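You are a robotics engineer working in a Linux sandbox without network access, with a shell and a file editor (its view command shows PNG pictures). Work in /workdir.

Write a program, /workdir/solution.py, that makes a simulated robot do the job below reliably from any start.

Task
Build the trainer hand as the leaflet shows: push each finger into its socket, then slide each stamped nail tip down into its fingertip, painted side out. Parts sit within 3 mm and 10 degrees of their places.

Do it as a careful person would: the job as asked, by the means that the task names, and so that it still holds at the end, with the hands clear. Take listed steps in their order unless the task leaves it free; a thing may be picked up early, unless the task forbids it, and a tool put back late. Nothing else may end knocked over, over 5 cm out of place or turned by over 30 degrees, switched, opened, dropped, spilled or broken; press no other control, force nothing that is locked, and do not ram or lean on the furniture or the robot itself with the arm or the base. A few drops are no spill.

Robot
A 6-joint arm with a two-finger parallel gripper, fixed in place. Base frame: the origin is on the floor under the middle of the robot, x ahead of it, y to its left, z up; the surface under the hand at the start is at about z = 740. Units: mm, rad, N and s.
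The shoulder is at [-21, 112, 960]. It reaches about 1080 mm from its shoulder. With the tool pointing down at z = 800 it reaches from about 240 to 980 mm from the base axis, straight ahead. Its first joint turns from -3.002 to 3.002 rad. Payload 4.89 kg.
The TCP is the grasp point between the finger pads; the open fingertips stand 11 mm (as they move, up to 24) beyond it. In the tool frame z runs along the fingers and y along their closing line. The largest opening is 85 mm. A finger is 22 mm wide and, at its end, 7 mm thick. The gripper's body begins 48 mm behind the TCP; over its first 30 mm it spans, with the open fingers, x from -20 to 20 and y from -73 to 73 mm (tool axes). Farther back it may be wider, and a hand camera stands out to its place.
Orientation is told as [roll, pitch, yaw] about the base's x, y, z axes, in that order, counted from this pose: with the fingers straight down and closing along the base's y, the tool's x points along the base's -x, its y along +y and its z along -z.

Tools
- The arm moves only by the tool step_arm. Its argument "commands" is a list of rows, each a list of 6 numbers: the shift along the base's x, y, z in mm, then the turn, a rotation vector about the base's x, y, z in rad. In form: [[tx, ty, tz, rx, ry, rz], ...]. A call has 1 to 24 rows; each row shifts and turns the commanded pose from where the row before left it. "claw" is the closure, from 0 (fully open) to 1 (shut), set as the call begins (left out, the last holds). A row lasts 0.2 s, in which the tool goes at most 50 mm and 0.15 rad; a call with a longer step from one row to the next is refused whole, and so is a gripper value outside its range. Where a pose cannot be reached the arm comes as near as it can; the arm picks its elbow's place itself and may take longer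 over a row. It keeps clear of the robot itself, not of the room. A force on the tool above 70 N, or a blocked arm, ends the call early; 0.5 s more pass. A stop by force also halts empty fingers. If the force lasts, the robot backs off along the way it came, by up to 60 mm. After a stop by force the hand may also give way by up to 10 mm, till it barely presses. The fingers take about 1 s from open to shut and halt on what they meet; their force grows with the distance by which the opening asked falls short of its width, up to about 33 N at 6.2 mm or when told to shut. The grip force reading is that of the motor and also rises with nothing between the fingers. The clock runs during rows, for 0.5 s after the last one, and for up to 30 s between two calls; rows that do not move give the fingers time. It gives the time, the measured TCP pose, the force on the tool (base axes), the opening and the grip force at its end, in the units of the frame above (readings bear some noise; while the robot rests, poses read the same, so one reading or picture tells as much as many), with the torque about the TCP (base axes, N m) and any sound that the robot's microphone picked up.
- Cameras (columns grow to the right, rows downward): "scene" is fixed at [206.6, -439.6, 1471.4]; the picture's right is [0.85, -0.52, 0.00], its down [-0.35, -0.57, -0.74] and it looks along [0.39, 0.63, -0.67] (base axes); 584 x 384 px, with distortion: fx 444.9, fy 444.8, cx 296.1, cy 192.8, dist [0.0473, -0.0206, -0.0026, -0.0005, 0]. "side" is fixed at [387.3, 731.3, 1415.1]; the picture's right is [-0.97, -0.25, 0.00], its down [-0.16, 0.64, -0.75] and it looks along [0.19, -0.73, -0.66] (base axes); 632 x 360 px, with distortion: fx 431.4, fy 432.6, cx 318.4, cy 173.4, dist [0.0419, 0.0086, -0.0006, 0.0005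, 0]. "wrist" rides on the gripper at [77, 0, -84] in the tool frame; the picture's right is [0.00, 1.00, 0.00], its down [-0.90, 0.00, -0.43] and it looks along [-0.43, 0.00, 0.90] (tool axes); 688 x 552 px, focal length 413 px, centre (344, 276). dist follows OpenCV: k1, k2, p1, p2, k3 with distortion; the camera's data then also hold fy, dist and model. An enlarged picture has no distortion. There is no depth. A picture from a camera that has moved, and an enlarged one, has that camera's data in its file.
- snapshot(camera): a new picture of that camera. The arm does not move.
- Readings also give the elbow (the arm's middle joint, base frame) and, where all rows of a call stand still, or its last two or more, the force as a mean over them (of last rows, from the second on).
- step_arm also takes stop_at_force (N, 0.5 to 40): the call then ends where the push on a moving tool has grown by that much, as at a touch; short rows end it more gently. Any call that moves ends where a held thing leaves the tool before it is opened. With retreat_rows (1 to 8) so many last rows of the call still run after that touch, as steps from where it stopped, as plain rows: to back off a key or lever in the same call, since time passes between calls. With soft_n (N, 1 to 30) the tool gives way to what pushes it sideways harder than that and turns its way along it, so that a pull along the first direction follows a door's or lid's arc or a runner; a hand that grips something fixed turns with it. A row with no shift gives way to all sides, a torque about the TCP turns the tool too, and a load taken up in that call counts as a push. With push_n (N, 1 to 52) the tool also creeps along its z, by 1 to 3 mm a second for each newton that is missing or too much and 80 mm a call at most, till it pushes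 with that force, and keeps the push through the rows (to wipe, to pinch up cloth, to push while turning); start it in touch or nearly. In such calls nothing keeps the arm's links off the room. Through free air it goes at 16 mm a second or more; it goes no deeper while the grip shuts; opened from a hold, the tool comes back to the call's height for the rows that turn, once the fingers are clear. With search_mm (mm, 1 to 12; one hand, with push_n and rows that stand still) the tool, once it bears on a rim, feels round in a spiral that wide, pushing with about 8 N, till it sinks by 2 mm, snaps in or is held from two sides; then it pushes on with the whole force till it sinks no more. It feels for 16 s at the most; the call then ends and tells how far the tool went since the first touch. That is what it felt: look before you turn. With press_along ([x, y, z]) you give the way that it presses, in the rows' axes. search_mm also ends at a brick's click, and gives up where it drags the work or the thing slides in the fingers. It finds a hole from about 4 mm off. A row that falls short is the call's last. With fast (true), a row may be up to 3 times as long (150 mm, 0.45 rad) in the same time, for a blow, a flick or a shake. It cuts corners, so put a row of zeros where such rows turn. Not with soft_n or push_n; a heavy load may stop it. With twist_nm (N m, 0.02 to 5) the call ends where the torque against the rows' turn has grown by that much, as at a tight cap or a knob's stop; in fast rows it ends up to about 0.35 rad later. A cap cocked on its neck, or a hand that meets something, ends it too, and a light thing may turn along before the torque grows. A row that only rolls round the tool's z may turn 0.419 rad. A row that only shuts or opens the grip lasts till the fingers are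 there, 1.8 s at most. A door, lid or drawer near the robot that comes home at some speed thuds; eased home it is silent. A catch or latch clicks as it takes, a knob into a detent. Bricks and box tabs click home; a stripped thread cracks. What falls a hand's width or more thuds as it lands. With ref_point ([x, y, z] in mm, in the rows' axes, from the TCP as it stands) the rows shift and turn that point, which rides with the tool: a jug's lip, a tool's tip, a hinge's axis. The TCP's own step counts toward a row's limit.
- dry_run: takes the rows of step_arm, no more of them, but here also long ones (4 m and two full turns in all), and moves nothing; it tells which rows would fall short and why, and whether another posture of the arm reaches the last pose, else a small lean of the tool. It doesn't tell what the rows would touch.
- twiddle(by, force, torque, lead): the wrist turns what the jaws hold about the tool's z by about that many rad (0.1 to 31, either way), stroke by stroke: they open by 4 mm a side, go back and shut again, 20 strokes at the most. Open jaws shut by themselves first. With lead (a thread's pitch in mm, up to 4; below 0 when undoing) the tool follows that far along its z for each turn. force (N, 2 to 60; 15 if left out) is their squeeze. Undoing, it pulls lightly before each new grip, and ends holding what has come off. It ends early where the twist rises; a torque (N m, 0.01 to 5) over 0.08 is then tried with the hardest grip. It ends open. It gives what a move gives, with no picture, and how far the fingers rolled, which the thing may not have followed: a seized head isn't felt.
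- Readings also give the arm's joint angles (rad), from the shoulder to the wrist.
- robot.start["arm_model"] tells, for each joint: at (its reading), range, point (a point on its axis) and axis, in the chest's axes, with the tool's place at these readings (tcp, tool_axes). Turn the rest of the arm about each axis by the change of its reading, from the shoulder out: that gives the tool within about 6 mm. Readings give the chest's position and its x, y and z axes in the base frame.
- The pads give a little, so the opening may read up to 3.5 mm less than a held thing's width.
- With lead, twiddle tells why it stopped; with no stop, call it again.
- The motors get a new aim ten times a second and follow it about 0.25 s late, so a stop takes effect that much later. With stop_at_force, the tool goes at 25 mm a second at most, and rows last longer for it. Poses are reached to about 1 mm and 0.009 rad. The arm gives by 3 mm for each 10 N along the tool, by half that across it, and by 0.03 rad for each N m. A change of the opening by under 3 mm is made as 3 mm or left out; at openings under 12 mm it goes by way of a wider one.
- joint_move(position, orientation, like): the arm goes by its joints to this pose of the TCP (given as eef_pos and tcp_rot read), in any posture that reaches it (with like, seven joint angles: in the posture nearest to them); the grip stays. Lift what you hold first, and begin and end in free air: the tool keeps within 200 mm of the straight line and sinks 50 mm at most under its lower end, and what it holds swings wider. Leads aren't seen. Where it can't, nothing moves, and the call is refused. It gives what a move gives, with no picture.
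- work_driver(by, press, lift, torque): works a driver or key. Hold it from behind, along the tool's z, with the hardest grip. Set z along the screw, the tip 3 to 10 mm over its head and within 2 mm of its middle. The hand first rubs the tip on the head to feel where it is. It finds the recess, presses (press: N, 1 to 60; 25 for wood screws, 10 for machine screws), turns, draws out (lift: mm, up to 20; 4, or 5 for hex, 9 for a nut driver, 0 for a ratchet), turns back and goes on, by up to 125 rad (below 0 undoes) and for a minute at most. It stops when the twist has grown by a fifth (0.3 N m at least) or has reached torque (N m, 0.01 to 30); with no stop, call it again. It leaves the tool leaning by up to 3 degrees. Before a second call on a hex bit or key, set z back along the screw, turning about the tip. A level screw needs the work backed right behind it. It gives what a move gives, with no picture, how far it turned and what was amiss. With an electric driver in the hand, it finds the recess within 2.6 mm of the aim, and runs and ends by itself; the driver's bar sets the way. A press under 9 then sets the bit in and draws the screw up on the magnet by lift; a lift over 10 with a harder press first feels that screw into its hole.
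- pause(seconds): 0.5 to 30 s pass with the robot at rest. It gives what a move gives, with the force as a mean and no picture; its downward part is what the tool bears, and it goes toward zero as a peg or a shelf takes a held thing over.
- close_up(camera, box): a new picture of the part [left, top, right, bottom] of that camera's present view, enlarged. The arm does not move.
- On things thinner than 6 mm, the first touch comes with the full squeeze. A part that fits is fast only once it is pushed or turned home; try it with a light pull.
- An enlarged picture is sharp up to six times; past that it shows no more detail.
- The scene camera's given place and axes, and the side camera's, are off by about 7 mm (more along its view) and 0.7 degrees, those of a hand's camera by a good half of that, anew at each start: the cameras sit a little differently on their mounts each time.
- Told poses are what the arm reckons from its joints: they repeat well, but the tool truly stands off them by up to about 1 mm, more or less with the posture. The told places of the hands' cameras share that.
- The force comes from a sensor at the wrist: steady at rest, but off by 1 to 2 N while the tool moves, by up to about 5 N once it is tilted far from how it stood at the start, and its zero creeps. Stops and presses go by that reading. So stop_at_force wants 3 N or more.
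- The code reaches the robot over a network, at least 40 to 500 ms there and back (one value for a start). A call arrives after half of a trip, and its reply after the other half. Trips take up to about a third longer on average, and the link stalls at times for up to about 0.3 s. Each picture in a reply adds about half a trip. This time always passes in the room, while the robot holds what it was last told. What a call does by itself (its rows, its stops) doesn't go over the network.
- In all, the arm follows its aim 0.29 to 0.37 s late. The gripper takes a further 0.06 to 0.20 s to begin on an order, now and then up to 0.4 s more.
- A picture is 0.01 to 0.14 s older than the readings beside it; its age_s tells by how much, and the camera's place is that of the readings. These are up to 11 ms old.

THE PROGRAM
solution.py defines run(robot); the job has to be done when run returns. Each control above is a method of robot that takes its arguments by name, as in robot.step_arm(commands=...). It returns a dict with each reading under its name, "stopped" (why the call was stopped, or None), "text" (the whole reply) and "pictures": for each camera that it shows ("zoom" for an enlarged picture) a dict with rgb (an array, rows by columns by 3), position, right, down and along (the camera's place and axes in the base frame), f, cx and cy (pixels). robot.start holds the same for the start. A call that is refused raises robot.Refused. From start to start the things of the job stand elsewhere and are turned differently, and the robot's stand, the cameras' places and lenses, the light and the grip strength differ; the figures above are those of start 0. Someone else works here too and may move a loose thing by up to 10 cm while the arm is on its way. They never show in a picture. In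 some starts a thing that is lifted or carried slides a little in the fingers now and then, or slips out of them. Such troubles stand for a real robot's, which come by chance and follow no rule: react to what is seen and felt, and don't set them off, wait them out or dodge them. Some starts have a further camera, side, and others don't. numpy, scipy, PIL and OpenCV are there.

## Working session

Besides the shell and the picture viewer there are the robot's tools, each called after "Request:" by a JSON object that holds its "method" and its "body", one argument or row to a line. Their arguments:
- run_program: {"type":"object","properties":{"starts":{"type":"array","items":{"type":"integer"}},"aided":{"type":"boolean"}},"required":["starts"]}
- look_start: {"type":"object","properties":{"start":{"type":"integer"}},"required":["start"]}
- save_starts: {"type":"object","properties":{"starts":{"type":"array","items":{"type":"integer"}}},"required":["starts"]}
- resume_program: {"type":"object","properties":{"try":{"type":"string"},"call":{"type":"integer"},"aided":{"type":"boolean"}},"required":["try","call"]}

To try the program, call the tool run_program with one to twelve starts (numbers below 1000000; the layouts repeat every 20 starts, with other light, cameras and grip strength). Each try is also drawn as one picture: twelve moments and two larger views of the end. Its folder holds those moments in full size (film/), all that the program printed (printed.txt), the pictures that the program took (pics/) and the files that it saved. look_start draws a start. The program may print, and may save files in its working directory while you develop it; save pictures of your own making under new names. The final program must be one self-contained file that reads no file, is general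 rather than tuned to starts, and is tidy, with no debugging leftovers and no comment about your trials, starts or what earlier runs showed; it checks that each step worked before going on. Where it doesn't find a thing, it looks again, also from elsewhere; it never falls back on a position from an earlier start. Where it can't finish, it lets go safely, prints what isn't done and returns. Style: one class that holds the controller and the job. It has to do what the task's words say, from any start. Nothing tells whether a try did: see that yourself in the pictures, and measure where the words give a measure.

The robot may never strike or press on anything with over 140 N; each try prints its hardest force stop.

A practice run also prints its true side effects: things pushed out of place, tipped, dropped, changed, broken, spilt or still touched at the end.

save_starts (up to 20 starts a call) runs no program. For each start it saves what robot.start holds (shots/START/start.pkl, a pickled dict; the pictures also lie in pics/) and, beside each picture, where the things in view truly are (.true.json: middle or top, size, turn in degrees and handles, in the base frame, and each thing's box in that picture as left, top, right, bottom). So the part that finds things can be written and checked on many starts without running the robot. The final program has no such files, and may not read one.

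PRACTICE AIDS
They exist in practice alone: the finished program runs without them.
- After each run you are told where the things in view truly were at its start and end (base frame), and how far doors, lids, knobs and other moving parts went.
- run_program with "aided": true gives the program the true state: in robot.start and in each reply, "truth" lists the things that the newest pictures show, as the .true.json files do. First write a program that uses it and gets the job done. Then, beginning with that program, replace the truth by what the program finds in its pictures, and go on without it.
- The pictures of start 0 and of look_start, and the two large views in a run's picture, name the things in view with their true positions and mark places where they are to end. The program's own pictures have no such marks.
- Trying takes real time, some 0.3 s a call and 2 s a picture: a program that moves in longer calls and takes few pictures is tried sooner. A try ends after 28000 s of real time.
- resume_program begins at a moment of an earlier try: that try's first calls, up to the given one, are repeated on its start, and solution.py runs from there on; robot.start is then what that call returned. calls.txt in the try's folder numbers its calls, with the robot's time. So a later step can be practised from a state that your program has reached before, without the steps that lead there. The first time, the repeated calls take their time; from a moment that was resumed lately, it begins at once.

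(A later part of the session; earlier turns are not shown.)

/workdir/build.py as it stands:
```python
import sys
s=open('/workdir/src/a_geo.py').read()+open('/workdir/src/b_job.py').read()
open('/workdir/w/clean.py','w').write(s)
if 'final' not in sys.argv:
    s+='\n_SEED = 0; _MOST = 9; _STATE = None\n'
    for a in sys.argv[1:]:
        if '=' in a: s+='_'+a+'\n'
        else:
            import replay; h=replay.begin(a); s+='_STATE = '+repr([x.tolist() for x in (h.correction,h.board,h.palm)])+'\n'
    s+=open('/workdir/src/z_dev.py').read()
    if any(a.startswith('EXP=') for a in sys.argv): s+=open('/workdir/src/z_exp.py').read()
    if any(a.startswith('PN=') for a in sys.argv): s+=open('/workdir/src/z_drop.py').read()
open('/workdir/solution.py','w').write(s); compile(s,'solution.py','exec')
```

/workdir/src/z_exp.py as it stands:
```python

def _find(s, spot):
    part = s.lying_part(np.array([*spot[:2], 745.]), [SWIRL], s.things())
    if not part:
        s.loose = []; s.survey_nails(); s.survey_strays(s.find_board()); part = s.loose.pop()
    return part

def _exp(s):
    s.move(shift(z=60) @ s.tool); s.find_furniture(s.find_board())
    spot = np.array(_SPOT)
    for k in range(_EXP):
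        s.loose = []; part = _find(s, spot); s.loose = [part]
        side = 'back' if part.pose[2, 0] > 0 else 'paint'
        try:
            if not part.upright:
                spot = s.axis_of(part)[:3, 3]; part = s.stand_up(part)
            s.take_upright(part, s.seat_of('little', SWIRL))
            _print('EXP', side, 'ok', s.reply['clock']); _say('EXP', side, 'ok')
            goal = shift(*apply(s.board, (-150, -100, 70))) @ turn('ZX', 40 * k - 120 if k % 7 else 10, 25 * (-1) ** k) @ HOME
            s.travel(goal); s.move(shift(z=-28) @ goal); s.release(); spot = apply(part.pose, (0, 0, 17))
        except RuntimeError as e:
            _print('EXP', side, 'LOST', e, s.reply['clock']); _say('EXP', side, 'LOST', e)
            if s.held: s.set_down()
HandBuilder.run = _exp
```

```bash
cd /workdir; sed -n 481,800p src/b_job.py
```

```text
        if not patches:
            return None
        axis = patches[0] @ turn('z', 90)
        middle = axis[:3, 3]
        aside = 90 * np.sign(apply(inv(self.palm), middle)[1])
        views.append(self.look(middle, -10 if behind else 80, 220, 45 if nail else 70, yaw, aside))
        floors = self.floors_about(middle, 14 if nail else 30)
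        stances = [(floor, 0) for floor in floors]
        if len(floors) > 1:
            stances += [((min(floors) + max(floors)) / 2, slope) for slope in (-30, -17, 17, 30)]

        def fit(shape, guess, spread, reaches):
            return fit_pose(views, shape, guess, spread, reaches, others, (0, 0, shape.top / 2))

        found = best(fit(shape, shift(z=floor + shape.half[0] - middle[2]) @ axis @ turn('ZYZ', way, 90 + slope, roll)
                         @ shift(z=-shape.waist), (2.5, 2.5, 4, .09, .09, 0), (12, 4, 1.5, .8))
                     for shape, (floor, slope), way, roll in product(
                         shapes[:1] if nail else shapes, stances, (0, 180), [0] if nail else (0, 90, 180, 270)))
        if nail:
            paint = front_at(views[0], found.pose)
            if paint:
                found.shape = paint
            else:
                found.pose = found.pose @ shift(NAIL_THICKNESS * .6) @ turn('z', 180)
        found = fit(found.shape, found.pose, (1, 1, 1, .03, .03, 0 if nail else .1), (3, 1.5, .8))
        if found.match > GOOD + .05 and any(found.shape is shape for shape in shapes):
            return Record(shape=found.shape, pose=found.pose, upright=False)
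        return None

    def survey_strays(self, overview):
        """Searches the table, from one place after another, for the parts that are not in their racks."""
        examined = []
        for eye in [None, (-50, -120), (-50, 180), (-260, -120), (-260, 180), (90, -150), (90, 150), (-100, 360), (-100, -330)]:
            if not self.missing(FINGERS + NAILS):
                return
            view = self.look(apply(self.board, (*eye, 0)), 0, 400, yaw=self.board_yaw()) if eye else overview
            for kinds in (FINGERS, NAILS):
                for patch in self.stray_patches(view, kinds is NAILS, self.things())[:3]:
                    if self.missing(kinds) and all(norm(patch[:3, 3] - spot) > 6 for spot in examined):
                        examined.append(patch[:3, 3])
                        part = self.lying_part(patch[:3, 3], self.missing(kinds), self.things())
                        self.loose += [part] if part else []

    def survey_hand(self):
        """Finds the board and the palm afresh, and returns the overview. Loose parts go with the board."""
        before = self.board
        overview = self.find_board()
        self.find_furniture(overview)
        for part in self.loose:
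            part.pose = self.board @ inv(before) @ part.pose
        self.find_palm(overview)
        self.check_hand(self.measure_palm() if self.calibrated else self.calibrate(overview))
        return overview

    def survey_parts(self, overview):
        """Finds the parts that are not fitted yet."""
        if self.missing(NAILS):
            self.survey_nails()
        if self.missing(FINGERS):
            self.survey_fingers()
        self.survey_strays(overview)

    # ------------------------------------------------------------ taking and placing

    def grasp(self, part, tool, width):
        """Moves the open jaws in along their length, shuts them on the part and checks its width.

        A nail tip that is taken by its rim would shoot out of the full squeeze, and gets a light one.
        """
        way, by_rim = tool[:3, 2], part.shape.nail and not part.upright
        self.move(shift(*way * -((tool[:3, 3] - self.tool[:3, 3]) @ way)) @ tool)
        distance = (tool[:3, 3] - self.tool[:3, 3]) @ way
        count = int(np.ceil(distance / 4))
        strides = [(distance - 6) / count] * count + [.6] * 10 if by_rim else [distance / count] * count
        if self.feel(way, strides, 3.5 if by_rim else 5) and (tool[:3, 3] - self.tool[:3, 3]) @ way > 3.5:
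            self.move(shift(*way * -distance) @ self.tool)
            raise RuntimeError(f'the jaws met something on their way to the {part.shape.name}')
        self.set_jaws(width - 3.5 if by_rim else 0)
        self.loose = [other for other in self.loose if other is not part]
        if abs(self.opening - width) > (2 if by_rim else min(4, .45 * width)):
            self.set_jaws(min(85, max(self.opening, width) + 10))
            self.move(shift(*way * -distance) @ self.tool)
            raise RuntimeError(f'the jaws missed the {part.shape.name}')
        actual, part.grip = inv(self.tool) @ part.pose, inv(tool) @ part.pose
        part.grip[[0, 2], 3] = actual[[0, 2], 3]
        part.width, part.down, part.setbacks, self.held = self.opening, -tool[2, :3], 0, part

    def check_grip(self, view):
        """Measures how the part sits between the pads, where it may have sunk or turned."""
        part, pads = self.held, shift(z=fingertip(self.opening) - 8)
        item, eye = [(view, part.shape, carried(inv(view.pose), view.hand))], inv(view.pose) @ view.tool

        def fit(sunk, angle, spread, reaches):
            def grip(values):
                return shift(*sunk * part.down) @ pads @ twist(values) @ turn('y', angle) @ inv(pads) @ part.grip

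            found = fit_edges(item, lambda values: [eye @ grip(values)], spread, reaches)
            found.grip, found.worth = grip(found.values), found.match - abs(sunk) / 500 - abs(angle) / 300
            return found

        found = fit(0, 0, (.5, .1, .5, .003, .01, .01), (2, 1, .6))
        slid = max((fit(sunk, angle, (1, .1, 1.5, .003, .04, .01), (6, 2.5, 1, .6))
                    for sunk, angle in product(range(0, 16, 3), range(-40, 41, 8))), key=lambda fit: fit.worth)
        found = slid if slid.worth > found.match + .1 else found
        if found.match < GOOD - .05:
            raise RuntimeError(f'the {part.shape.name} does not sit in the jaws as it should')
        part.grip = found.grip

    def off_seat(self, seat):
        return (self.tool @ self.held.grip)[:3, 3] - seat[:3, 3]

    def enter(self, seat, depth, least=5):
        """Lowers the held part into a hole of this depth. Tells whether it went in by `least` or more."""
        part = self.held
        home = seat @ inv(part.grip)
        if self.room(shift(z=4) @ home, self.opening + GAP, self.things()) < -1:
            return False
        self.ease(shift(z=depth + 11) @ home)
        for count, height in enumerate((7, 4, 2), 1):
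            error = self.off_seat(seat)
            self.step([np.r_[-error[:2] / count, depth + height - error[2], 0, 0, 0], REST])
        misses = [1.8] if not part.shape.nail else [.7] if part.upright else [.8, 1.6, 2.4, 3.2]
        for aside in [(0, 0), *[(side * miss, 0) for miss in misses for side in (1, -1)], (0, 2.2), (0, -2.2)]:
            if any(aside):
                self.step([np.r_[seat[:3, :3] @ (*aside, depth + 2) - self.off_seat(seat), 0, 0, 0], REST])
            self.feel(DOWN, [1] * 6 + [2] * 5 + [.7] * 9, least + 1)
            if self.off_seat(seat)[2] < depth - least:
                return True
            self.step([[0, 0, depth + 3 - self.off_seat(seat)[2], 0, 0, 0]])
        return False

    def push_home(self, seat):
        for force in (8, 12):
            self.feel(DOWN, [.6] * int(min(24, max(0, self.off_seat(seat)[2]) / .6 + 12)), force)
            if self.off_seat(seat)[2] < 1:
                break

    def release(self, gap=GAP):
        """Opens the jaws a little, draws them off the part, and returns it."""
        part, self.held = self.held, None
        part.pose = self.tool @ part.grip
        self.set_jaws(min(85, self.opening + gap))
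        self.move(self.tool @ shift(z=-part.shape.held_length - 15))
        return part

    def within_limit(self, *tools):
        """Whether the last joint, which makes up for the turn of the first, stays off its ends."""
        for tool in tools:
            bearing, yaw = heading(apply(tool, (0, 0, -WRIST)) - self.shoulder), wrap(heading(tool[:, 1]) - 90)
            if abs(bearing - ARM_SKEW - yaw) > YAW_LIMIT or abs(yaw) > 172:
                return False
        return True

    def grasp_from_above(self, shape, place, seat, things):
        """The best grasp of an upright part: the tool's pose in the part's frame, its room both where the
        part is and at its seat, and its worth. The camera is best on the outer side, where no taller
        finger hides the seat.
        """
        width = 2 * shape.half[0]
        outer = 90 * self.outer_side(seat)
        choices = []
        for side, offset in product((outer, -outer), (0, 2, 4, -2, -4)):
            tool = shift(z=shape.top - shape.held_length + fingertip(width)) @ turn('z', side) @ HOME @ shift(offset)
            room = min(self.room(at @ tool, width + GAP, things) if self.within_limit(at @ tool) else -10
                       for at in (place, seat))
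            choices.append(Record(tool=tool, room=room, worth=min(room, 3.5) - (side != outer) - abs(offset) / 10))
        return max(choices, key=lambda choice: choice.worth)

    def take_upright(self, part, seat):
        shape = part.shape
        grasp = self.grasp_from_above(shape, part.pose, seat, self.things(part))
        if grasp.room < 1:
            raise RuntimeError(f'there is no room to take the {shape.name}')
        self.travel(part.pose @ shift(z=shape.held_length + 12) @ grasp.tool, 2 * shape.half[0] + GAP)
        view = self.picture(apply(part.pose, [(0, 0, shape.top), (0, 0, shape.top - 45)]), 14)
        spread = (.5, .7, .3, 0, .03, .02) if shape.nail else (.8, .8, .3, 0, 0, .06)
        found = fit_pose([view], shape, part.pose, spread, (3, 1.2, .6), self.things(part))
        if found.match < GOOD - .05 * shape.nail:
            raise RuntimeError(f'the {shape.name} is no longer where it was')
        change, between_pads = inv(part.pose) @ found.pose, np.array([0, 0, shape.top - shape.held_length / 2])
        part.pose = part.pose @ shift(*apply(change, between_pads) - between_pads) @ turn('z', heading(change[:, 0]))
        self.grasp(part, part.pose @ grasp.tool, 2 * shape.half[0])
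        self.move(self.tool @ shift(z=-shape.depth - 20))

    def plan_rack(self, part, grip, width):
        """The best free hole for a part that is held so, and the part's pose in it; or None."""
        shape, things = part.shape, self.things(part)
        seat = self.seat_of(*next(step for step in self.undone() + JOB if step[1] is shape))
        choices = []
        for hole, yaw in product(SLOTS if shape.nail else HOLES, range(0, 360, 180 if shape.nail else 30)):
            place = self.board @ shift(*hole[:2]) @ turn('z', yaw)
            tool, taken = place @ inv(grip), [other.pose[:3, 3] for other in self.loose if other is not part]
            if (all(norm(foot - place[:3, 3]) > 10 for foot in taken) and self.within_limit(tool)
                    and clearance([(shape, shift(z=hole[2] + 1) @ place)], things) > 0):
                room = self.room(shift(z=4) @ tool, width + GAP, things)
                if room > 1:
                    worth = self.grasp_from_above(shape, place, seat, things).worth + 2 * tool[:3, 2] @ self.board[:3, 0]
                    choices.append(Record(hole=hole, pose=place, worth=worth + min(room, 2) + room / 100))
        return max(choices, key=lambda choice: choice.worth, default=None)

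    def rack(self, spot):
        """Stands the held part in a hole of its rack and lets go of it. Tells whether it went in."""
        part = self.held
        self.travel(shift(z=spot.hole[2] + 30) @ spot.pose @ inv(part.grip))
        view = self.picture([apply(self.board, spot.hole), apply(self.tool @ part.grip, (0, 0, part.shape.top))], 30)
        self.check_grip(view)
        others = [thing for thing in self.things() if thing[0] is not BOARD] + carried(self.tool, self.load())
        found = fit_pose([view], BOARD, self.board, (.7, .7, .3, 0, 0, 0), (3, 1.2), others)
        if found.match < GOOD:
            raise RuntimeError('the board is no longer where it was')
        seat = shift(*found.pose[:3, 3] - self.board[:3, 3]) @ spot.pose
        if not self.enter(seat, spot.hole[2], 3 if part.shape.nail else 5):
            return False
        if not part.shape.nail:
            self.push_home(seat)
        self.release()
        return True

    # ------------------------------------------------------------ standing a lying part up

    @staticmethod
    def axis_of(part):
        """A level frame at the middle of a lying part's body, with x towards its tip."""
        return shift(*apply(part.pose, (0, 0, part.shape.waist))) @ turn('z', heading(part.pose[:, 2]))

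    @staticmethod
    def leans(part):
        """Whether the part is a nail tip with one end up on something."""
        return part.shape.nail and abs(part.pose[2, 2]) > .15

    def lying_grasp(self, part, along, yaw, pitch, aside=0):
        """A grasp of a lying part: the tool's pose, the jaws' width on it and round it, and their room.

        The pads stay just off the floor for a finger, and touch it for a nail tip.
        """
        shape, axis = part.shape, self.axis_of(part)
        endwise = yaw % 180 == 90
        width = shape.top if endwise else 2 * np.interp(abs(part.pose[2, 0]) / norm(part.pose[2, :2]), (0, 1), shape.half)
        opening = min(85, width + (7 if shape.nail else GAP))
        tool = axis @ shift(along) @ turn('ZY', yaw, pitch) @ HOME @ shift(aside, 0, 3 - fingertip(width))
        bottom = axis[2, 3] - shape.half[0] - self.leans(part) * shape.waist * abs(part.pose[2, 2])
        floor = max([bottom - 3] + [floor for floor in self.floors_about(axis[:3, 3], 20) if floor < bottom + 3])
        lowest = apply(tool, [(x, 0, fingertip(width)) for x in (-11, 11)])[:, 2].min()
        tool = shift(z=floor + (-1.5 if shape.nail else .8) - lowest) @ tool
        things = standing_out(self.things(part), floor + 2)
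        room = min(self.room(tool @ shift(z=-back), opening, things) for back in (0, 20, 40))
        return Record(tool=tool, width=width, opening=opening, room=min(room, self.room(shift(z=40) @ tool, width, things)))

    def propped_grasp(self, part):
        """The grasp of a nail tip that is propped on an edge, with the pads' corners reaching under its sides."""
        width, things = 2 * part.shape.half[1], self.things(part)
        axis = self.axis_of(part) @ turn('y', -np.degrees(np.arcsin(part.pose[2, 2])))
        for along, under in product((1, 0, -1, -2, -3), (4.6, 4)):
            tool = axis @ shift(along, 0, -under) @ turn('y', 62) @ HOME @ shift(11, 0, -fingertip(width))
            if min(self.room(tool @ shift(z=-back), width + 8, things) for back in (0, 20, 40)) > .7:
                return Record(tool=tool, width=width, opening=width + 8)
        return None

    def slanted_grasp(self, part):
        """The grasp from which a turn of the wrist stands the part up, or None if there is no room for it."""
        grasp = self.propped_grasp(part) if part.shape.nail else self.lying_grasp(part, -5, 0, 45)
        if grasp and (part.shape.nail or grasp.room > 6) and self.within_limit(grasp.tool) and self.reachable(grasp.tool):
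            return grasp
        return None

    def take_lying(self, part, grasp):
        self.travel(grasp.tool @ shift(z=-40), grasp.opening)
        view = self.picture(apply(part.pose, [(0, 0, 0), (0, 0, part.shape.top)]), 16)
        middle = self.axis_of(part)
        found = fit_edges([(view, part.shape, carried(inv(view.pose), self.things(part) + view.hand))],
                          lambda values: [inv(view.pose) @ middle @ twist([*values[:2], 0, 0, 0, values[2]])
                                          @ inv(middle) @ part.pose], (1, 1, .03), (3, 1.2, .8))
        if found.match < GOOD - .1:
            raise RuntimeError(f'the {part.shape.name} is no longer where it was')
        drift = shift(*middle[:3, :2] @ found.values[:2])
        part.pose = drift @ part.pose
        self.grasp(part, drift @ grasp.tool, grasp.width)
        self.step([[0, 0, 3, 0, 0, 0]])
        self.move(shift(z=42) @ self.tool)

    def laying_spots(self, part):
        """Level frames at which to let go of a part, each with the frame in which it then comes to rest.

        A finger, or a nail tip that leans, is laid flat in front of the board. A flat nail tip is let go
        over the board's edge, tilts off it and stays propped on it.
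        """
        shape = part.shape
        if not shape.nail or self.leans(part):
            return [[self.board @ shift(-150, y, shape.half[0] - BOARD_THICKNESS) @ turn('z', yaw)] * 2
                    for y, yaw in product((-150, 60, 200) if shape.nail else (200, 60, -150), (90, -90, 45, -45))]
        half_x, half_y = BOARD_HALF
        edges = [self.board @ shift(x, y) @ turn('z', yaw) for x, y, yaw in
                 [(-half_x, -215, 0), (-half_x, 200, 0), (55, -half_y, 90), (-55, half_y, -90)]]
        middle = shift(-7.5, 0, shape.half[0])
        return [(edge @ middle, edge @ turn('y', -17) @ middle) for edge in edges]

    def ways_to_take(self, part):
        """Arguments for lying_grasp: across the part's sides, or over its ends if it is short enough.

        The sides of a nail tip are thin, and give a hold only where they are off the floor.
        """
        shape = part.shape
        if self.leans(part):
            return list(product(-np.sign(part.pose[2, 2]) * np.arange(0, 19, 2), (0, 180), [0], [0]))
        if shape.nail:
            return list(product([0], (90, -90), [0], (0, 4, -4, 7, -7)))
        reach, pitches = shape.top - shape.waist - 10, (0, 20, -20, 40, -40)
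        across = product((0, reach, -reach), (0, 180), pitches, [0])
        endwise = product([shape.top / 2 - shape.waist], (90, -90), pitches, (0, 5, -5))
        return [*across, *(endwise if shape.top + GAP < 85 else [])]

    def plan_lay_out(self, part):
        """A grasp of a lying part and the tool's pose for laying it down where a better grasp has room, or None."""
        shape, axis, things = part.shape, self.axis_of(part), self.things(part)
        grasps = [(self.lying_grasp(part, *way), (abs(way[0]) + abs(way[2]) + abs(way[3])) / 15)
                  for way in self.ways_to_take(part)]
        grasps.sort(key=lambda pair: pair[1] - min(pair[0].room, 3 if shape.nail else 6))
        for (grasp, _), (spot, rest) in product(grasps, self.laying_spots(part)):
            laid, tool = Record(shape=shape, pose=rest @ inv(axis) @ part.pose), spot @ inv(axis) @ grasp.tool
            if (grasp.room > 1.5 and self.within_limit(grasp.tool, tool)
```

```bash
cd /workdir; sed -n 801,1030p src/b_job.py; cat src/z_drop.py
```

```text
                    and self.room(tool, grasp.opening, standing_out(things, spot[2, 3])) > 10
                    and self.reachable(grasp.tool, tool) and (self.leans(part) or self.slanted_grasp(laid))):
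                return grasp, tool
        return None

    def lay_out(self, part, grasp, tool):
        self.take_lying(part, grasp)
        self.travel(shift(z=25) @ tool)
        self.feel(DOWN, [4] * 4 + [.8] * 16, 4)
        self.loose.append(self.release())

    def way_out(self, part, frame):
        """How far to push a lying part along the frame's x, and whether it then lies in the open."""
        shape = part.shape
        bodies = [[(model([body]), place)] for other, place in standing_out(self.things(), frame[2, 3] + 2)
                  for body in other.solids]
        gaps = [min(clearance([(shape, part.pose)], body) - .5, 5) for body in bodies]
        for length in range(5, 150, 5):
            end = frame @ shift(length)
            if any(clearance([(shape, end @ inv(frame) @ part.pose)], body, 5) < gap for body, gap in zip(bodies, gaps)):
                break
            floors = self.floors_about(end[:3, 3], shape.half[1])
            rise = max(floors) + shape.half[0] - end[2, 3]
            across = Record(shape=shape, pose=end @ shift(0, -shape.top / 2, rise) @ turn('ZY', 90, 90))
            if length > 15 and len(floors) == 1 and self.lying_grasp(across, *self.ways_to_take(across)[0]).room > 5:
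                return length, True
        return min(length - 5, 25), False

    def pushes(self, part):
        """Ways to push a lying part, each with the pose of the shut jaws on a floor beside it, and their shift.

        The cheapest is short, square to the part's middle, made with the tool upright, and ends in the open.
        """
        dots = apply(part.pose, np.vstack([body.dots for body in part.shape.solids]))
        middle, ground = dots.mean(0), self.support_under(dots[dots[:, 2].argmin()])
        floors = {ground} | {floor for floor in self.floors_about(middle, 25) if floor > ground}
        for bearing in range(0, 360, 15):
            frame = shift(*middle[:2], ground) @ turn('z', bearing)
            length, frees = self.way_out(part, frame)
            for floor, aside in product(floors if length >= 15 else [], range(-21, 22, 3)):
                start = frame @ shift(0, aside, floor - ground)
                x, y, z = apply(inv(start), dots).T
                if ((abs(y) < 7) & (z > 2)).any():
                    for rake, pitch in product((0, 18, 35), (0, 20, -20, 40, -40)):
                        run_up = 3 - (x - 6 * (z > 5) - z * np.tan(np.radians(rake)))[abs(y) < 14].min()
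                        tool = (start @ shift(-run_up) @ turn('YX', rake, pitch) @ shift(-6.5, 9 * np.sign(pitch))
                                @ turn('z', 90) @ HOME @ shift(z=-fingertip(0)))
                        cost = (length / 25 + 8 * (not frees) + (aside / 8) ** 2 + rake / 12 + abs(pitch) / 5
                                + 6 * abs(frame[:, 0] @ part.pose[:, 2]))
                        yield Record(tool=tool, way=frame[:3, 0] * (run_up + length), floor=floor, cost=cost)

    def plan_sweep(self, part):
        """The tool's pose and its shift for the cheapest push that has room."""
        for push in sorted(self.pushes(part), key=lambda push: push.cost):
            if abs(self.support_under(apply(push.tool, (0, 0, fingertip(0)))) - push.floor) < 1:
                things = standing_out(self.things(), push.floor + 2)
                for tool in sorted([push.tool, push.tool @ turn('z', 180)], key=lambda tool: -tool[1, 1]):
                    stages = [shift(*push.way * share) @ tool for share in np.linspace(0, 1, 7)] + [shift(z=30) @ tool]
                    if (self.within_limit(tool) and clearance(carried(tool, gripper(0)), things, 2) > 1.5
                            and all(self.room(stage, 0, things) > 1.5 for stage in stages) and self.reachable(*stages[:7:6])):
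                        return tool, shift(*push.way)
        raise RuntimeError(f'there is no room to take the {part.shape.name}')

    def sweep(self, part):
        """Pushes a lying part away from what hems it in, with the flat of the shut jaws brushing the floor."""
        self.loose = [other for other in self.loose if other is not part]
        tool, way = self.plan_sweep(part)
        self.loose.append(part)
        self.travel(shift(z=30) @ tool, 0)
        self.feel(DOWN, [4] * 6 + [.7] * 16, 3.5)
        start = self.tool
        self.step(self.rows([shift(z=-.3) @ way @ start], 5), stop_at_force=6)
        part.pose = shift(*(self.tool - start)[:2, 3]) @ part.pose
        self.move(shift(z=30) @ self.tool)

    def stand_up(self, part):
        """Stands a lying part in a free hole of its rack, from where it can be taken from above."""
        shape, grasp = part.shape, self.slanted_grasp(part)
        for _ in range(4):
            if grasp:
                break
            plan = self.plan_lay_out(part)
            if plan:
                self.lay_out(part, *plan)
            else:
                self.sweep(part)
            seen = self.lying_part(self.axis_of(part)[:3, 3], [shape], self.things(part))
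            if not seen:
                raise RuntimeError(f'the {shape.name} is not where it was put')
            part.pose = seen.pose
            grasp = self.slanted_grasp(part)
        spot = grasp and self.plan_rack(part, inv(grasp.tool) @ part.pose, grasp.width)
        if not spot:
            raise RuntimeError(f'there is no room to stand the {shape.name} up')
        self.take_lying(part, grasp)
        if not self.rack(spot):
            raise RuntimeError(f'the {shape.name} does not go into the rack')
        if shape.nail:
            part = self.standing_nail(self.look_at_nails(), spot.hole, shape)
        else:
            middle, yaw = apply(spot.pose, (0, 0, shape.top / 2)), self.board_yaw()
            self.loose.append(part)
            views = [self.look(middle, 110, 200, 65, yaw), self.look(middle, 10, 220, 50, yaw)]
            self.loose.pop()
            part = self.standing_finger(views, spot.hole, [shape])
        if not part or part.shape is not shape:
            raise RuntimeError(f'the {shape.name} does not stand in the rack')
        self.loose.append(part)
        return part

    # ------------------------------------------------------------ the job

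    def seat_of(self, place, shape):
        """The pose of a part that is home in this place."""
        if not shape.nail:
            return self.palm @ shift(*SOCKETS[place]) @ shift(z=-PEG)
        finger, on_palm = self.seated.get((place, False)) or (KINDS[place], shift(*SOCKETS[place]) @ shift(z=-PEG))
        return self.palm @ on_palm @ shift(SLOT_WALL - NAIL_THICKNESS / 2 - .15, 0, finger.top - SLOT_DEPTH)

    def sight_seat(self, view, place, shape):
        """Measures the socket, or the fingertip, that is about to take the held part."""
        load = carried(self.tool, self.load())
        if not shape.nail:
            found = fit_pose([view], PALM, self.palm, (1, 1, .3, 0, 0, .008), (4, 1.5, .6), load,
                             (0, 0, 100), self.seated.values())
            if found.match < GOOD:
                raise RuntimeError('the palm is no longer where it was')
            self.palm = found.pose
            return
        finger, on_palm = self.seated[place, False]
        others = load + carried(self.palm, [thing for key, thing in self.seated.items() if key != (place, False)])
        found = fit_pose([view], finger, self.palm @ on_palm, (.7, .7, .2, 0, 0, .03), (2.5, 1, .5, .4), others)
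        if found.match < GOOD - .05:
            raise RuntimeError(f'the {place} finger is no longer where it was')
        self.seated[place, False] = finger, inv(self.palm) @ found.pose

    def fit_part(self, place, shape):
        """Takes a part of this shape, pushes it home in its place, and checks that it sits there."""
        seat = self.seat_of(place, shape)
        if not self.held:
            parts = [part for part in self.loose if part.shape is shape]
            if not parts:
                raise RuntimeError(f'no {shape.name} is to be seen')
            self.take_upright(parts[0] if parts[0].upright else self.stand_up(parts[0]), seat)
        part = self.held
        self.travel(shift(z=shape.depth + (25 if shape.nail else 35)) @ seat @ inv(part.grip))
        view = self.picture([apply(seat, (0, 0, shape.depth)), apply(self.tool @ part.grip, (0, 0, shape.top))],
                            11 if shape.nail else 18)
        self.check_grip(view)
        self.sight_seat(view, place, shape)
        seat = self.seat_of(place, shape)
        if not self.enter(seat, shape.depth):
            raise RuntimeError(f'the {shape.name} does not go in')
        self.push_home(seat)
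        self.release()
        view = self.picture(apply(seat, [(0, 0, shape.depth), (0, 0, shape.top)]), 14)
        found = fit_pose([view], shape, seat, (.3, .2, 1.5, 0, .01, .04), (4, 1.5, .6), self.things())
        self.seated[place, shape.nail] = shape, inv(self.palm) @ seat
        if found.match < GOOD or abs(found.pose[2, 3] - seat[2, 3]) > 1.8:
            self.check_hand(self.look_at_hand())
        if (place, shape.nail) not in self.seated:
            raise RuntimeError(f'the {shape.name} does not sit in its place')

    def set_down(self):
        """Lays the held part down on a free spot in front of the board."""
        part, things = self.held, self.things()[1:]
        level_tool = turn('z', self.board_yaw()) @ HOME
        spots = [shift(*apply(self.board, (-150, y, 125))) @ level_tool for y in (60, -60, 180, -180)]
        self.travel(max(spots, key=lambda spot: self.room(shift(z=-110) @ spot, 85, things)))
        self.feel(DOWN, [4] * 36, 4)
        self.release(2 * GAP)

    def recover(self):
        """Finds everything afresh. A part that is held upright gets a second chance before it goes back."""
        part = self.held
        if part:
            self.survey_hand()
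            part.setbacks += 1
            if part.upright and part.setbacks < 2 and any(part.shape is shape for _, shape in self.open_steps()[:1]):
                return
            spot = part.setbacks < 3 and self.plan_rack(part, part.grip, part.width)
            if not (spot and self.rack(spot)):
                self.set_down()
        self.loose = []
        self.survey_parts(self.survey_hand())

    def undone(self):
        return [(place, shape) for place, shape in JOB if (place, shape.nail) not in self.seated]

    def open_steps(self):
        """The steps that can be taken now and have not been given up, in their order."""
        return [(place, shape) for place, shape in self.undone()
                if self.setbacks[place, shape.nail] < TRIES and (not shape.nail or (place, False) in self.seated)]

    def run(self):
        surveyed, finished = False, False
        while not finished and self.setbacks['survey'] < TRIES:
            step = 'survey'
            try:
                if not surveyed:
                    self.recover()
                    surveyed = True
                steps = self.open_steps()
                if steps:
                    step = steps[0][0], steps[0][1].nail
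                    self.fit_part(*steps[0])
                    continue
                fitted = len(self.seated)
                self.check_hand(self.look_at_hand())
                if len(self.seated) < fitted:
                    raise RuntimeError('a part has left its place')
                finished = True
            except (RuntimeError, self.robot.Refused) as trouble:
                print(f'Setback: {trouble}')
                self.setbacks[step] += 1
                surveyed = False
        if self.held:
            self.feel(DOWN, [4] * 130, 4)
            self.set_jaws(min(85, self.opening + 20))
        self.step([[0, 0, 30, 0, 0, 0]] * 3)
        for place, shape in self.undone():
            print(f'Not done: the {shape.name} ({place})')


def run(robot):
    HandBuilder(robot).run()

_rng = np.random.default_rng(); _dropped = set(); _plan = {}
_step0 = HandBuilder.step
def _step(s, rows, **o):
    part = s.held
    if part and 'claw' not in o:
        if not hasattr(part, 'fate'):
            key = s.undone()[0][0], part.shape.nail
            part.fate = None
            if key not in _dropped and len(_dropped) < _MOST and _rng.random() < (_PN if part.shape.nail else _PF):
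                part.fate = _rng.choice([0, 1, 2, 3], p=[.4, .4, .1, .1]); part.key = key
        if part.fate is not None:
            part.fate -= 1
            if part.fate < 0:
                _dropped.add(part.key); part.fate = None
                moving = max(1, len(rows) - 2); k = int(_rng.integers(0, moving)) if moving > 1 else 1
                _step0(s, rows[:k], **o)
                s.held = None; at = (s.tool @ part.grip)[:3, 3]
                _step0(s, rows[k:k + 2] + [REST], claw=float(np.interp(s.opening + 9, OPENINGS, CLAWS)))
                _step0(s, [REST], claw=1.)
                _say('!! DROP', part.shape.name, apply(inv(s.board), at)); _print('DROP', part.shape.name[:6], apply(inv(s.board), at).round())
                raise RuntimeError('slip')
    return _step0(s, rows, **o)
HandBuilder.step = _step
```

```bash
cd /workdir; python build.py PN=.6 PF=.25 MOST=4 && wc -l solution.py; cat src/z_dev.py | head -90
```

```text
1676 solution.py


# ======== development only ========
import pickle as _pk, time as _t, sys as _sys
_log = open('log.txt', 'w'); _views = []; _t0 = _t.time(); _B = []
np.set_printoptions(precision=2, suppress=True, linewidth=200)
def _say(*a): print(f'[{_B[0].reply["clock"]:.0f}]' if _B else '', *a, file=_log, flush=True)
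_mv = make_view
def make_view(picture, correction, opening, tint=(0, 0)):
    v = _mv(picture, correction, opening, tint); v.id = len(_views); _views.append(v); v.rgb = picture['rgb']; v.marks = {}
    _pk.dump(dict(picture, opening=opening, m=untwist(correction), tint=tuple(tint), rgb=cv2.imencode('.png', picture['rgb'])[1]), open(f'v{v.id:03d}.pkl', 'wb'))
    _say('picture', v.id, _sys._getframe(2).f_code.co_name, v.tool[:3, 3])
    for old in _views[:-12]:
        if hasattr(old, 'lab') and old.id not in _keep: _flush(old); del old.lab, old.red, old.yellow, old.light, old.rgb
    return v
_keep = set()
def _flush(v):
    im = v.rgb[:, :, ::-1].copy()
    for uv, ok in v.marks.values():
        for a, b in uv: cv2.circle(im, (int(a * 16), int(b * 16)), 12, (0, 255, 0) if ok else (0, 0, 255), -1, cv2.LINE_AA, 4)
    cv2.imwrite(f'o{v.id:03d}.jpg', im)
_best = best
def best(fits):
    r = _best(fits)
    if r.match > .3 and _sys._getframe(1).f_code.co_name not in ('standing_finger', 'find_palm'): _say('   best', _sys._getframe(1).f_code.co_name, getattr(getattr(r, 'shape', 0), 'name', ''), r.pose[:3, 3], round(float(r.match), 2))
    return r
_fe = fit_edges
def fit_edges(items, placing, spread, reaches):
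    r = _fe(items, placing, spread, reaches)
    f = _sys._getframe(1)
    while f.f_code.co_name in ('fit_pose', '<genexpr>', 'fit', 'best'):
        many = many or f.f_code.co_name == '<genexpr>' if 'many' in dir() else f.f_code.co_name == '<genexpr>'
        f = f.f_back
    who = f.f_code.co_name
    if 'many' in dir() and many or who == 'fit_in_hole': return r
    _say('   fit', who, getattr(items[0][1], 'name', ''), sorted({i[0].id for i in items}), r.values * np.where(np.array(spread) < .19, 57.3, 1) if who != 'check_grip' else r.values * [1, 1, 1, 57.3, 57.3, 57.3], round(float(r.match), 2), round(max(-999, float(r.support))))
    for k, ((v, sh, bl), M) in enumerate(zip(items, placing(r.values)) if who != 'check_grip' else []):
        P = edge_points(v, sh, M, bl)[0]
        v.marks[who, k, len(v.marks) if who.startswith(('stand', 'survey')) else 0] = project(v, apply(M, P))[::2], r.match > GOOD
    return r
def _wrap(name, after):
    old = getattr(HandBuilder, name)
    def new(self, *a, **k):
        r = old(self, *a, **k); after(self, r, *a, **k); return r
    setattr(HandBuilder, name, new)
_wrap('feel', lambda s, r, way, strides, force: _say('   feel', force, s.reply['stopped'], s.tool[:3, 3], s.reply['wrist_force'], s.opening, 'foot', (s.tool @ s.held.grip)[:3, 3] if s.held else ''))
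_wrap('grasp', lambda s, r, part, tool, width: _say('grasped', part.shape.name, s.opening, round(width, 1), (inv(tool) @ s.tool)[:3, 3]))
_wrap('plan_sweep', lambda s, r, part: _say('sweep', r[0][:3, 3], r[0][:3, 2], r[0][:3, 1], r[1][:3, 3]))
_wrap('push_home', lambda s, r, seat: _say('pushed', s.off_seat(seat)))
_wrap('enter', lambda s, r, seat, depth, least=5: _say('insert', r, seat[:3, 3], (s.tool @ s.held.grip)[:3, 3] - seat[:3, 3]))
_st = HandBuilder.note
def _note(s, reply):
    _st(s, reply)
    if 'push' in str(reply.get('text'))[:300] or _sys._getframe(2).f_code.co_name == 'sweep': _say('   text', s.tool[:3, 3], reply.get('wrist_force'), str(reply.get('text'))[:200].replace('\n', ' '))
    if reply.get('stopped') and 'changed by as much' not in reply['stopped']: _say('STOP', reply['stopped'][:90], s.tool[:3, 3], s.opening, reply['wrist_force'])
HandBuilder.note = _note
_cg = HandBuilder.check_grip
def _check(s, view):
    g = s.held.grip; _keep.discard(-1)
    try: _cg(s, view)
    finally:
        P = shift(z=fingertip(s.opening) - 8); d = untwist(inv(P) @ s.held.grip @ inv(g) @ P) * [1, 1, 1, 57.3, 57.3, 57.3]
        _say('   grip', 'SLID' if norm(d) > 2.5 else '', d)
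        view.marks['grip'] = project(view, apply(inv(view.pose) @ view.tool @ s.held.grip, edge_points(view, s.held.shape, inv(view.pose) @ view.tool @ s.held.grip, carried(inv(view.pose), view.hand))[0]))[::2], True
HandBuilder.check_grip = _check
_wrap('find_board', lambda s, r: _keep.add(r.id))
_wrap('recover', lambda s, r: _say('survey', s.board[:3, 3], round(s.board_yaw(), 1), s.palm[:3, 3], round(heading(s.palm[:, 0]), 1), [(p.shape.name[:6], apply(inv(s.board) @ p.pose, (0, 0, p.shape.waist)).round().tolist(), round(heading(p.pose[:, 2])), round(np.degrees(np.arcsin(p.pose[2, 2]))), round(p.pose[2, 0], 1).item()) for p in s.loose if p.pose[2, 2] < .99], 'missing', [k.name[:6] for k in s.missing(FINGERS + NAILS)]))
_wrap('fit_part', lambda s, r, place, shape: _say('== DONE', place, shape.name))
_print = print; _last = ['']
def print(*a, **k):
    if 'file' in k or a[0] != _last[0]: _print(*a, **k)
    if 'file' not in k: _last[0] = a[0]
    if 'file' not in k: _say('!!', *a)
def run(robot):
    if 'arm_model' not in robot.start:
        robot.start = dict(robot.step_arm(commands=[[0] * 6]), arm_model={'point': [[60, 0, 0]]})
    b = HandBuilder(robot); _B.append(b)
    if _STATE:
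        b.correction, b.board, b.palm = map(np.array, _STATE); b.calibrated = True
        for place, shape in JOB[:_SEED]: b.seated[place, shape.nail] = shape, inv(b.palm) @ b.seat_of(place, shape)
    try: b.run()
    finally:
        for v in _views:
            if hasattr(v, 'rgb'): _flush(v)
        _print('clock', b.reply['clock'], 'real', round(_t.time() - _t0), 'cpu', round(_t.process_time()), 'pictures', len(_views))
```

Request:
{"method": "run_program", "body": {
  "starts": [50,51,52,53,54,55]
}}

```text
start 50: the program ran to its end; ended at 1120 s after 572 calls; force stops 0; side effects: none; picture: runs/034_start50/film.png
truly, at the start (base frame, mm): trainer long finger middle [575.0, 364.0, 798.0], turned -76.0 degrees; trainer thumb middle [655.0, 324.0, 758.0], turned 160.0 degrees; trainer medium finger middle [575.0, 280.0, 791.0], turned -112.0 degrees; trainer little finger middle [575.0, 238.0, 784.0], turned -82.0 degrees; trainer medium finger middle [575.0, 196.0, 791.0], turned -65.0 degrees; blue swirl nail tip middle [573.0, -31.0, 765.0], turned -90.0 degrees; white snowflake nail tip middle [573.0, -73.0, 765.0], turned -90.0 degrees; blue swirl nail tip middle [573.0, -115.0, 765.0], turned -90.0 degrees; teal penguin nail tip middle [573.0, -157.0, 765.0], turned -90.0 degrees; blue swirl nail tip middle [573.0, -199.0, 765.0], turned -90.0 degrees; trainer palm middle [595.0, 81.0, 798.0], turned -90.0 degrees; blue parts board middle [595.0, 80.0, 752.0], turned -90.0 degrees
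truly, at the end (base frame, mm): trainer long finger middle [595.0, 89.0, 882.0], turned -90.0 degrees; trainer thumb middle [595.0, 145.0, 829.0], turned -90.0 degrees; trainer medium finger middle [595.0, 63.0, 875.0], turned -90.0 degrees; trainer little finger middle [595.0, 37.0, 868.0], turned -90.0 degrees; trainer medium finger middle [595.0, 114.0, 875.0], turned -90.0 degrees; blue swirl nail tip middle [590.0, 37.0, 906.0], turned -90.0 degrees; white snowflake nail tip middle [590.0, 63.0, 920.0], turned -90.0 degrees; blue swirl nail tip middle [590.0, 114.0, 920.0], turned -90.0 degrees; teal penguin nail tip middle [590.0, 145.0, 862.0], turned -90.0 degrees; blue swirl nail tip middle [589.0, 89.0, 934.0], turned -90.0 degrees; trainer palm middle [595.0, 81.0, 798.0], turned -90.0 degrees; blue parts board middle [595.0, 80.0, 752.0], turned -90.0 degrees
Setback: the thumb does not go into the rack
DROP thumb [-20. 242.  36.]
Setback: slip
DROP blue s [ -23. -111.  123.]
DROP teal p [ -23. -237.   36.]
DROP blue s [ -23. -278.   35.]
Setback: the blue swirl nail tip is not where it was put
Setback: there is no room to stand the blue swirl nail tip up
Setback: the blue swirl nail tip slipped out of the jaws
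Setback: the blue swirl nail tip does not sit in the jaws as it should
clock 1119.7 real 1449 cpu 93 pictures 118

start 51: the program ran to its end; ended at 636 s after 325 calls; force stops 0; side effects: none; picture: runs/034_start51/film.png
truly, at the start (base frame, mm): trainer long finger middle [525.0, 414.0, 798.0], turned -76.0 degrees; trainer thumb middle [563.0, 485.0, 750.0], turned -106.0 degrees; trainer medium finger middle [525.0, 330.0, 791.0], turned -112.0 degrees; trainer little finger middle [525.0, 288.0, 784.0], turned -82.0 degrees; trainer medium finger middle [525.0, 246.0, 791.0], turned -65.0 degrees; blue swirl nail tip middle [523.0, 19.0, 765.0], turned -90.0 degrees; white snowflake nail tip middle [523.0, -23.0, 765.0], turned -90.0 degrees; blue swirl nail tip middle [523.0, -65.0, 765.0], turned -90.0 degrees; teal penguin nail tip middle [523.0, -107.0, 765.0], turned -90.0 degrees; blue swirl nail tip middle [523.0, -149.0, 765.0], turned -90.0 degrees; trainer palm middle [545.0, 131.0, 798.0], turned -90.0 degrees; blue parts board middle [545.0, 130.0, 752.0], turned -90.0 degrees; trainer hand leaflet middle [812.0, 131.0, 873.0], turned -75.0 degrees
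truly, at the end (base frame, mm): trainer long finger middle [545.0, 138.0, 882.0], turned -90.0 degrees; trainer thumb middle [545.0, 194.0, 829.0], turned -90.0 degrees; trainer medium finger middle [545.0, 112.0, 875.0], turned -90.0 degrees; trainer little finger middle [545.0, 86.0, 868.0], turned -90.0 degrees; trainer medium finger middle [545.0, 164.0, 875.0], turned -90.0 degrees; blue swirl nail tip middle [540.0, 163.0, 920.0], turned -90.0 degrees; white snowflake nail tip middle [540.0, 112.0, 920.0], turned -90.0 degrees; blue swirl nail tip middle [540.0, 138.0, 934.0], turned -90.0 degrees; teal penguin nail tip middle [540.0, 194.0, 862.0], turned -90.0 degrees; blue swirl nail tip middle [540.0, 87.0, 906.0], turned -90.0 degrees; trainer palm middle [545.0, 131.0, 798.0], turned -90.0 degrees; blue parts board middle [545.0, 130.0, 752.0], turned -90.0 degrees; trainer hand leaflet middle [812.0, 131.0, 873.0], turned -75.0 degrees
DROP thumb [-150.  160.  119.]
Setback: slip
clock 635.5 real 820 cpu 28 pictures 61

start 52: the program ran to its end; ended at 807 s after 424 calls; force stops 0; side effects: none; picture: runs/034_start52/film.png
truly, at the start (base frame, mm): trainer long finger middle [625.0, 414.0, 798.0], turned -76.0 degrees; trainer thumb middle [704.0, 422.0, 758.0], turned 146.0 degrees; trainer medium finger middle [625.0, 330.0, 791.0], turned -112.0 degrees; trainer little finger middle [625.0, 288.0, 784.0], turned -82.0 degrees; trainer medium finger middle [625.0, 246.0, 791.0], turned -65.0 degrees; blue swirl nail tip middle [623.0, 19.0, 765.0], turned -90.0 degrees; white snowflake nail tip middle [623.0, -23.0, 765.0], turned -90.0 degrees; blue swirl nail tip middle [623.0, -65.0, 765.0], turned -90.0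 degrees; teal penguin nail tip middle [623.0, -107.0, 765.0], turned -90.0 degrees; blue swirl nail tip middle [623.0, -149.0, 765.0], turned -90.0 degrees
truly, at the end (base frame, mm): trainer long finger middle [645.0, 138.0, 882.0], turned -90.0 degrees; trainer thumb middle [646.0, 195.0, 829.0], turned -89.0 degrees; trainer medium finger middle [646.0, 113.0, 875.0], turned -90.0 degrees; trainer little finger middle [646.0, 87.0, 868.0], turned -89.0 degrees; trainer medium finger middle [646.0, 164.0, 875.0], turned -90.0 degrees; blue swirl nail tip middle [640.0, 164.0, 920.0], turned -90.0 degrees; white snowflake nail tip middle [640.0, 112.0, 920.0], turned -90.0 degrees; blue swirl nail tip middle [640.0, 138.0, 934.0], turned -90.0 degrees; teal penguin nail tip middle [640.0, 195.0, 862.0], turned -89.0 degrees; blue swirl nail tip middle [640.0, 86.0, 906.0], turned -90.0 degrees; trainer palm middle [645.0, 131.0, 798.0], turned -90.0 degrees; blue parts board middle [645.0, 130.0, 752.0], turned -90.0 degrees; trainer hand leaflet middle [928.0, 160.0, 873.0], turned -95.0 degrees
DROP thumb [ -4. 128. 176.]
Setback: slip
DROP long f [ -3.  46. 196.]
DROP medium [ -1. -18. 123.]
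DROP little [ -1. -43. 153.]
Setback: the white snowflake nail tip is no longer where it was
clock 807.1 real 986 cpu 49 pictures 86

start 53: the program ran to its end; ended at 658 s after 354 calls; force stops 0; side effects: none; picture: runs/034_start53/film.png
truly, at the start (base frame, mm): trainer long finger middle [725.0, 264.0, 798.0], turned -76.0 degrees; trainer thumb middle [681.0, 184.0, 758.0], turned 28.0 degrees; trainer medium finger middle [725.0, 180.0, 791.0], turned -112.0 degrees; trainer little finger middle [725.0, 138.0, 784.0], turned -82.0 degrees; trainer medium finger middle [725.0, 96.0, 791.0], turned -65.0 degrees; blue swirl nail tip middle [723.0, -131.0, 765.0], turned -90.0 degrees; white snowflake nail tip middle [723.0, -173.0, 765.0], turned -90.0 degrees; blue swirl nail tip middle [723.0, -215.0, 765.0], turned -90.0 degrees; teal penguin nail tip middle [723.0, -257.0, 765.0], turned -90.0 degrees; blue swirl nail tip middle [723.0, -299.0, 765.0], turned -90.0 degrees; trainer palm middle [745.0, -19.0, 798.0], turned -90.0 degrees; blue parts board middle [745.0, -20.0, 752.0], turned -90.0 degrees
truly, at the end (base frame, mm): trainer long finger middle [745.0, -12.0, 882.0], turned -90.0 degrees; trainer thumb middle [746.0, 45.0, 829.0], turned -89.0 degrees; trainer medium finger middle [745.0, -37.0, 875.0], turned -90.0 degrees; trainer little finger middle [745.0, -63.0, 868.0], turned -90.0 degrees; trainer medium finger middle [745.0, 14.0, 875.0], turned -90.0 degrees; blue swirl nail tip middle [739.0, 14.0, 920.0], turned -89.0 degrees; white snowflake nail tip middle [740.0, -38.0, 920.0], turned -90.0 degrees; blue swirl nail tip middle [740.0, -12.0, 934.0], turned -90.0 degrees; teal penguin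 nail tip middle [740.0, 45.0, 862.0], turned -89.0 degrees; blue swirl nail tip middle [740.0, -64.0, 906.0], turned -90.0 degrees; trainer palm middle [745.0, -19.0, 798.0], turned -90.0 degrees; blue parts board middle [745.0, -20.0, 752.0], turned -90.0 degrees; trainer hand leaflet middle [1018.0, -84.0, 873.0], turned -101.0 degrees
DROP thumb [-79. 230.  12.]
Setback: slip
DROP medium [-21. 200.  36.]
DROP blue s [ -22. -111.  211.]
clock 657.9 real 839 cpu 37 pictures 68

start 54: the program ran to its end; ended at 646 s after 350 calls; force stops 0; side effects: none; picture: runs/034_start54/film.png
truly, at the start (base frame, mm): trainer long finger middle [575.0, 364.0, 798.0], turned -76.0 degrees; trainer thumb middle [503.0, 297.0, 750.0], turned 0.0 degrees; trainer medium finger middle [575.0, 280.0, 791.0], turned -112.0 degrees; trainer little finger middle [575.0, 238.0, 784.0], turned -82.0 degrees; trainer medium finger middle [575.0, 196.0, 791.0], turned -65.0 degrees; blue swirl nail tip middle [573.0, -31.0, 765.0], turned -90.0 degrees; white snowflake nail tip middle [573.0, -73.0, 765.0], turned -90.0 degrees; blue swirl nail tip middle [573.0, -115.0, 765.0], turned -90.0 degrees; teal penguin nail tip middle [573.0, -157.0, 765.0], turned -90.0 degrees; blue swirl nail tip middle [573.0, -199.0, 765.0], turned -90.0 degrees; trainer palm middle [595.0, 81.0, 798.0], turned -90.0 degrees; blue parts board middle [595.0, 80.0, 752.0], turned -90.0 degrees; trainer hand leaflet middle [882.0, 102.0, 873.0], turned -81.0 degrees
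truly, at the end (base frame, mm): trainer long finger middle [595.0, 88.0, 882.0], turned -90.0 degrees; trainer thumb middle [595.0, 144.0, 829.0], turned -90.0 degrees; trainer medium finger middle [595.0, 62.0, 875.0], turned -90.0 degrees; trainer little finger middle [595.0, 36.0, 868.0], turned -90.0 degrees; trainer medium finger middle [595.0, 114.0, 875.0], turned -90.0 degrees; blue swirl nail tip middle [590.0, 114.0, 920.0], turned -90.0 degrees; white snowflake nail tip middle [590.0, 62.0, 920.0], turned -91.0 degrees; blue swirl nail tip middle [590.0, 89.0, 934.0], turned -91.0 degrees; teal penguin nail tip middle [590.0, 144.0, 862.0], turned -90.0 degrees; blue swirl nail tip middle [590.0, 36.0, 906.0], turned -90.0 degrees; trainer palm middle [595.0, 81.0, 798.0], turned -90.0 degrees; blue parts board middle [595.0, 80.0, 752.0], turned -90.0 degrees; trainer hand leaflet middle [882.0, 102.0, 873.0], turned -81.0 degrees
DROP long f [-20. 284.  36.]
Setback: slip
DROP little [-19. 158.  37.]
DROP blue s [ -4.  34. 181.]
DROP teal p [ -23. -237.   35.]
clock 646.5 real 841 cpu 41 pictures 69

start 55: the program ran to its end; ended at 972 s after 500 calls; force stops 0; side effects: none; picture: runs/034_start55/film.png
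truly, at the start (base frame, mm): trainer long finger middle [625.0, 364.0, 798.0], turned -76.0 degrees; trainer thumb middle [670.0, 335.0, 758.0], turned -155.0 degrees; trainer medium finger middle [625.0, 280.0, 791.0], turned -112.0 degrees; trainer little finger middle [625.0, 238.0, 784.0], turned -82.0 degrees; trainer medium finger middle [625.0, 196.0, 791.0], turned -65.0 degrees; blue swirl nail tip middle [623.0, -31.0, 765.0], turned -90.0 degrees; white snowflake nail tip middle [623.0, -73.0, 765.0], turned -90.0 degrees; blue swirl nail tip middle [623.0, -115.0, 765.0], turned -90.0 degrees; teal penguin nail tip middle [623.0, -157.0, 765.0], turned -90.0 degrees; blue swirl nail tip middle [623.0, -199.0, 765.0], turned -90.0 degrees; trainer palm middle [645.0, 81.0, 798.0], turned -90.0 degrees; blue parts board middle [645.0, 80.0, 752.0], turned -90.0 degrees
truly, at the end (base frame, mm): trainer long finger middle [645.0, 88.0, 882.0], turned -90.0 degrees; trainer thumb middle [645.0, 144.0, 829.0], turned -90.0 degrees; trainer medium finger middle [645.0, 62.0, 875.0], turned -90.0 degrees; trainer little finger middle [645.0, 37.0, 868.0], turned -90.0 degrees; trainer medium finger middle [645.0, 114.0, 875.0], turned -90.0 degrees; blue swirl nail tip middle [640.0, 114.0, 920.0], turned -90.0 degrees; white snowflake nail tip middle [625.0, -73.0, 765.0], turned -90.0 degrees; blue swirl nail tip middle [640.0, 88.0, 934.0], turned -90.0 degrees; teal penguin nail tip middle [640.0, 144.0, 862.0], turned -90.0 degrees; blue swirl nail tip middle [640.0, 37.0, 906.0], turned -91.0 degrees; trainer palm middle [645.0, 81.0, 798.0], turned -90.0 degrees; blue parts board middle [645.0, 80.0, 752.0], turned -90.0 degrees
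DROP thumb [ 38. 226.  12.]
Setback: slip
DROP long f [ -5.  87. 195.]
Setback: the long finger is not where it was put
DROP little [-20. 159.  36.]
Setback: slip
DROP white  [ -22. -153.   35.]
Setback: the white snowflake nail tip is no longer where it was
Not done: the white snowflake nail tip (ring)
clock 971.5 real 1225 cpu 76 pictures 115
```

```bash
cd /workdir; grep -n "white\|!!" runs/034_start55/log.txt | cut -c1-220 | tail -50; grep -n "white\|!!" runs/034_start52/log.txt | cut -c1-220 | tail -12
```

```text
50:[105] !! DROP thumb [ 37.86 226.37  11.93]
51:[105] !! Setback: slip
117:[287] !! DROP long finger [ -5.38  86.68 194.7 ]
118:[287] !! Setback: slip
150:[361] !! Setback: the long finger is not where it was put
230:[575] !! DROP little finger [-20.1  158.82  36.04]
231:[575] !! Setback: slip
313:[779]    fit take_upright white snowflake nail tip [81] [ 0.06 -0.12 -0.02 -0.44  0.01] 0.65 8
315:[785] grasped white snowflake nail tip 3.1 3.1 [0.24 0.11 0.25]
316:[789] !! DROP white snowflake nail tip [ -21.85 -152.92   35.18]
317:[789] !! Setback: slip
339:[814]    fit take_upright white snowflake nail tip [86] [ 0.02  0.02 -0.   -0.35 -0.13] 0.32 -5
340:[814] !! Setback: the white snowflake nail tip is no longer where it was
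361:[838]    fit take_upright white snowflake nail tip [91] [-0.2   0.01 -0.   -0.2  -0.1 ] 0.32 -5
362:[838] !! Setback: the white snowflake nail tip is no longer where it was
384:[863]    fit take_upright white snowflake nail tip [96] [-0.26  0.03 -0.   -0.35 -0.32] 0.33 -4
385:[863] !! Setback: the white snowflake nail tip is no longer where it was
407:[888]    fit take_upright white snowflake nail tip [101] [-0.09  0.02  0.01  0.12  0.06] 0.32 -5
408:[888] !! Setback: the white snowflake nail tip is no longer where it was
429:[912]    fit take_upright white snowflake nail tip [106] [ 0.    0.02  0.01 -0.09  0.11] 0.32 -5
430:[912] !! Setback: the white snowflake nail tip is no longer where it was
476:[972] !! Not done: the white snowflake nail tip (ring)
207:[514] !! DROP medium finger [ -0.9  -18.12 122.64]
208:[514] !! Setback: slip
232:[562] !! DROP little finger [ -0.98 -43.28 153.28]
233:[562] !! Setback: slip
297:[710]    fit take_upright white snowflake nail tip [75] [-0.57 -0.05 -0.01 -2.91  0.05] 0.35 -3
298:[710] !! Setback: the white snowflake nail tip is no longer where it was
317:[733]    fit take_upright white snowflake nail tip [79] [-0.6  -0.05 -0.01 -1.65  0.12] 0.43 0
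319:[739] grasped white snowflake nail tip 3.1 3.1 [-0.21  0.19  0.07]
321:[745]    fit check_grip white snowflake nail tip [80] [ 0.02 -0.06  0.07  0.03 -0.21 -0.03] 0.59 2
329:[761]    fit fit_part white snowflake nail tip [81] [-0.32 -0.04 -0.8  -1.08  2.41] 0.8 12
330:[761] == DONE ring white snowflake nail tip
355:[805]    best fit_in_hole white snowflake nail tip [640.99 112.45 901.81] 0.79
```

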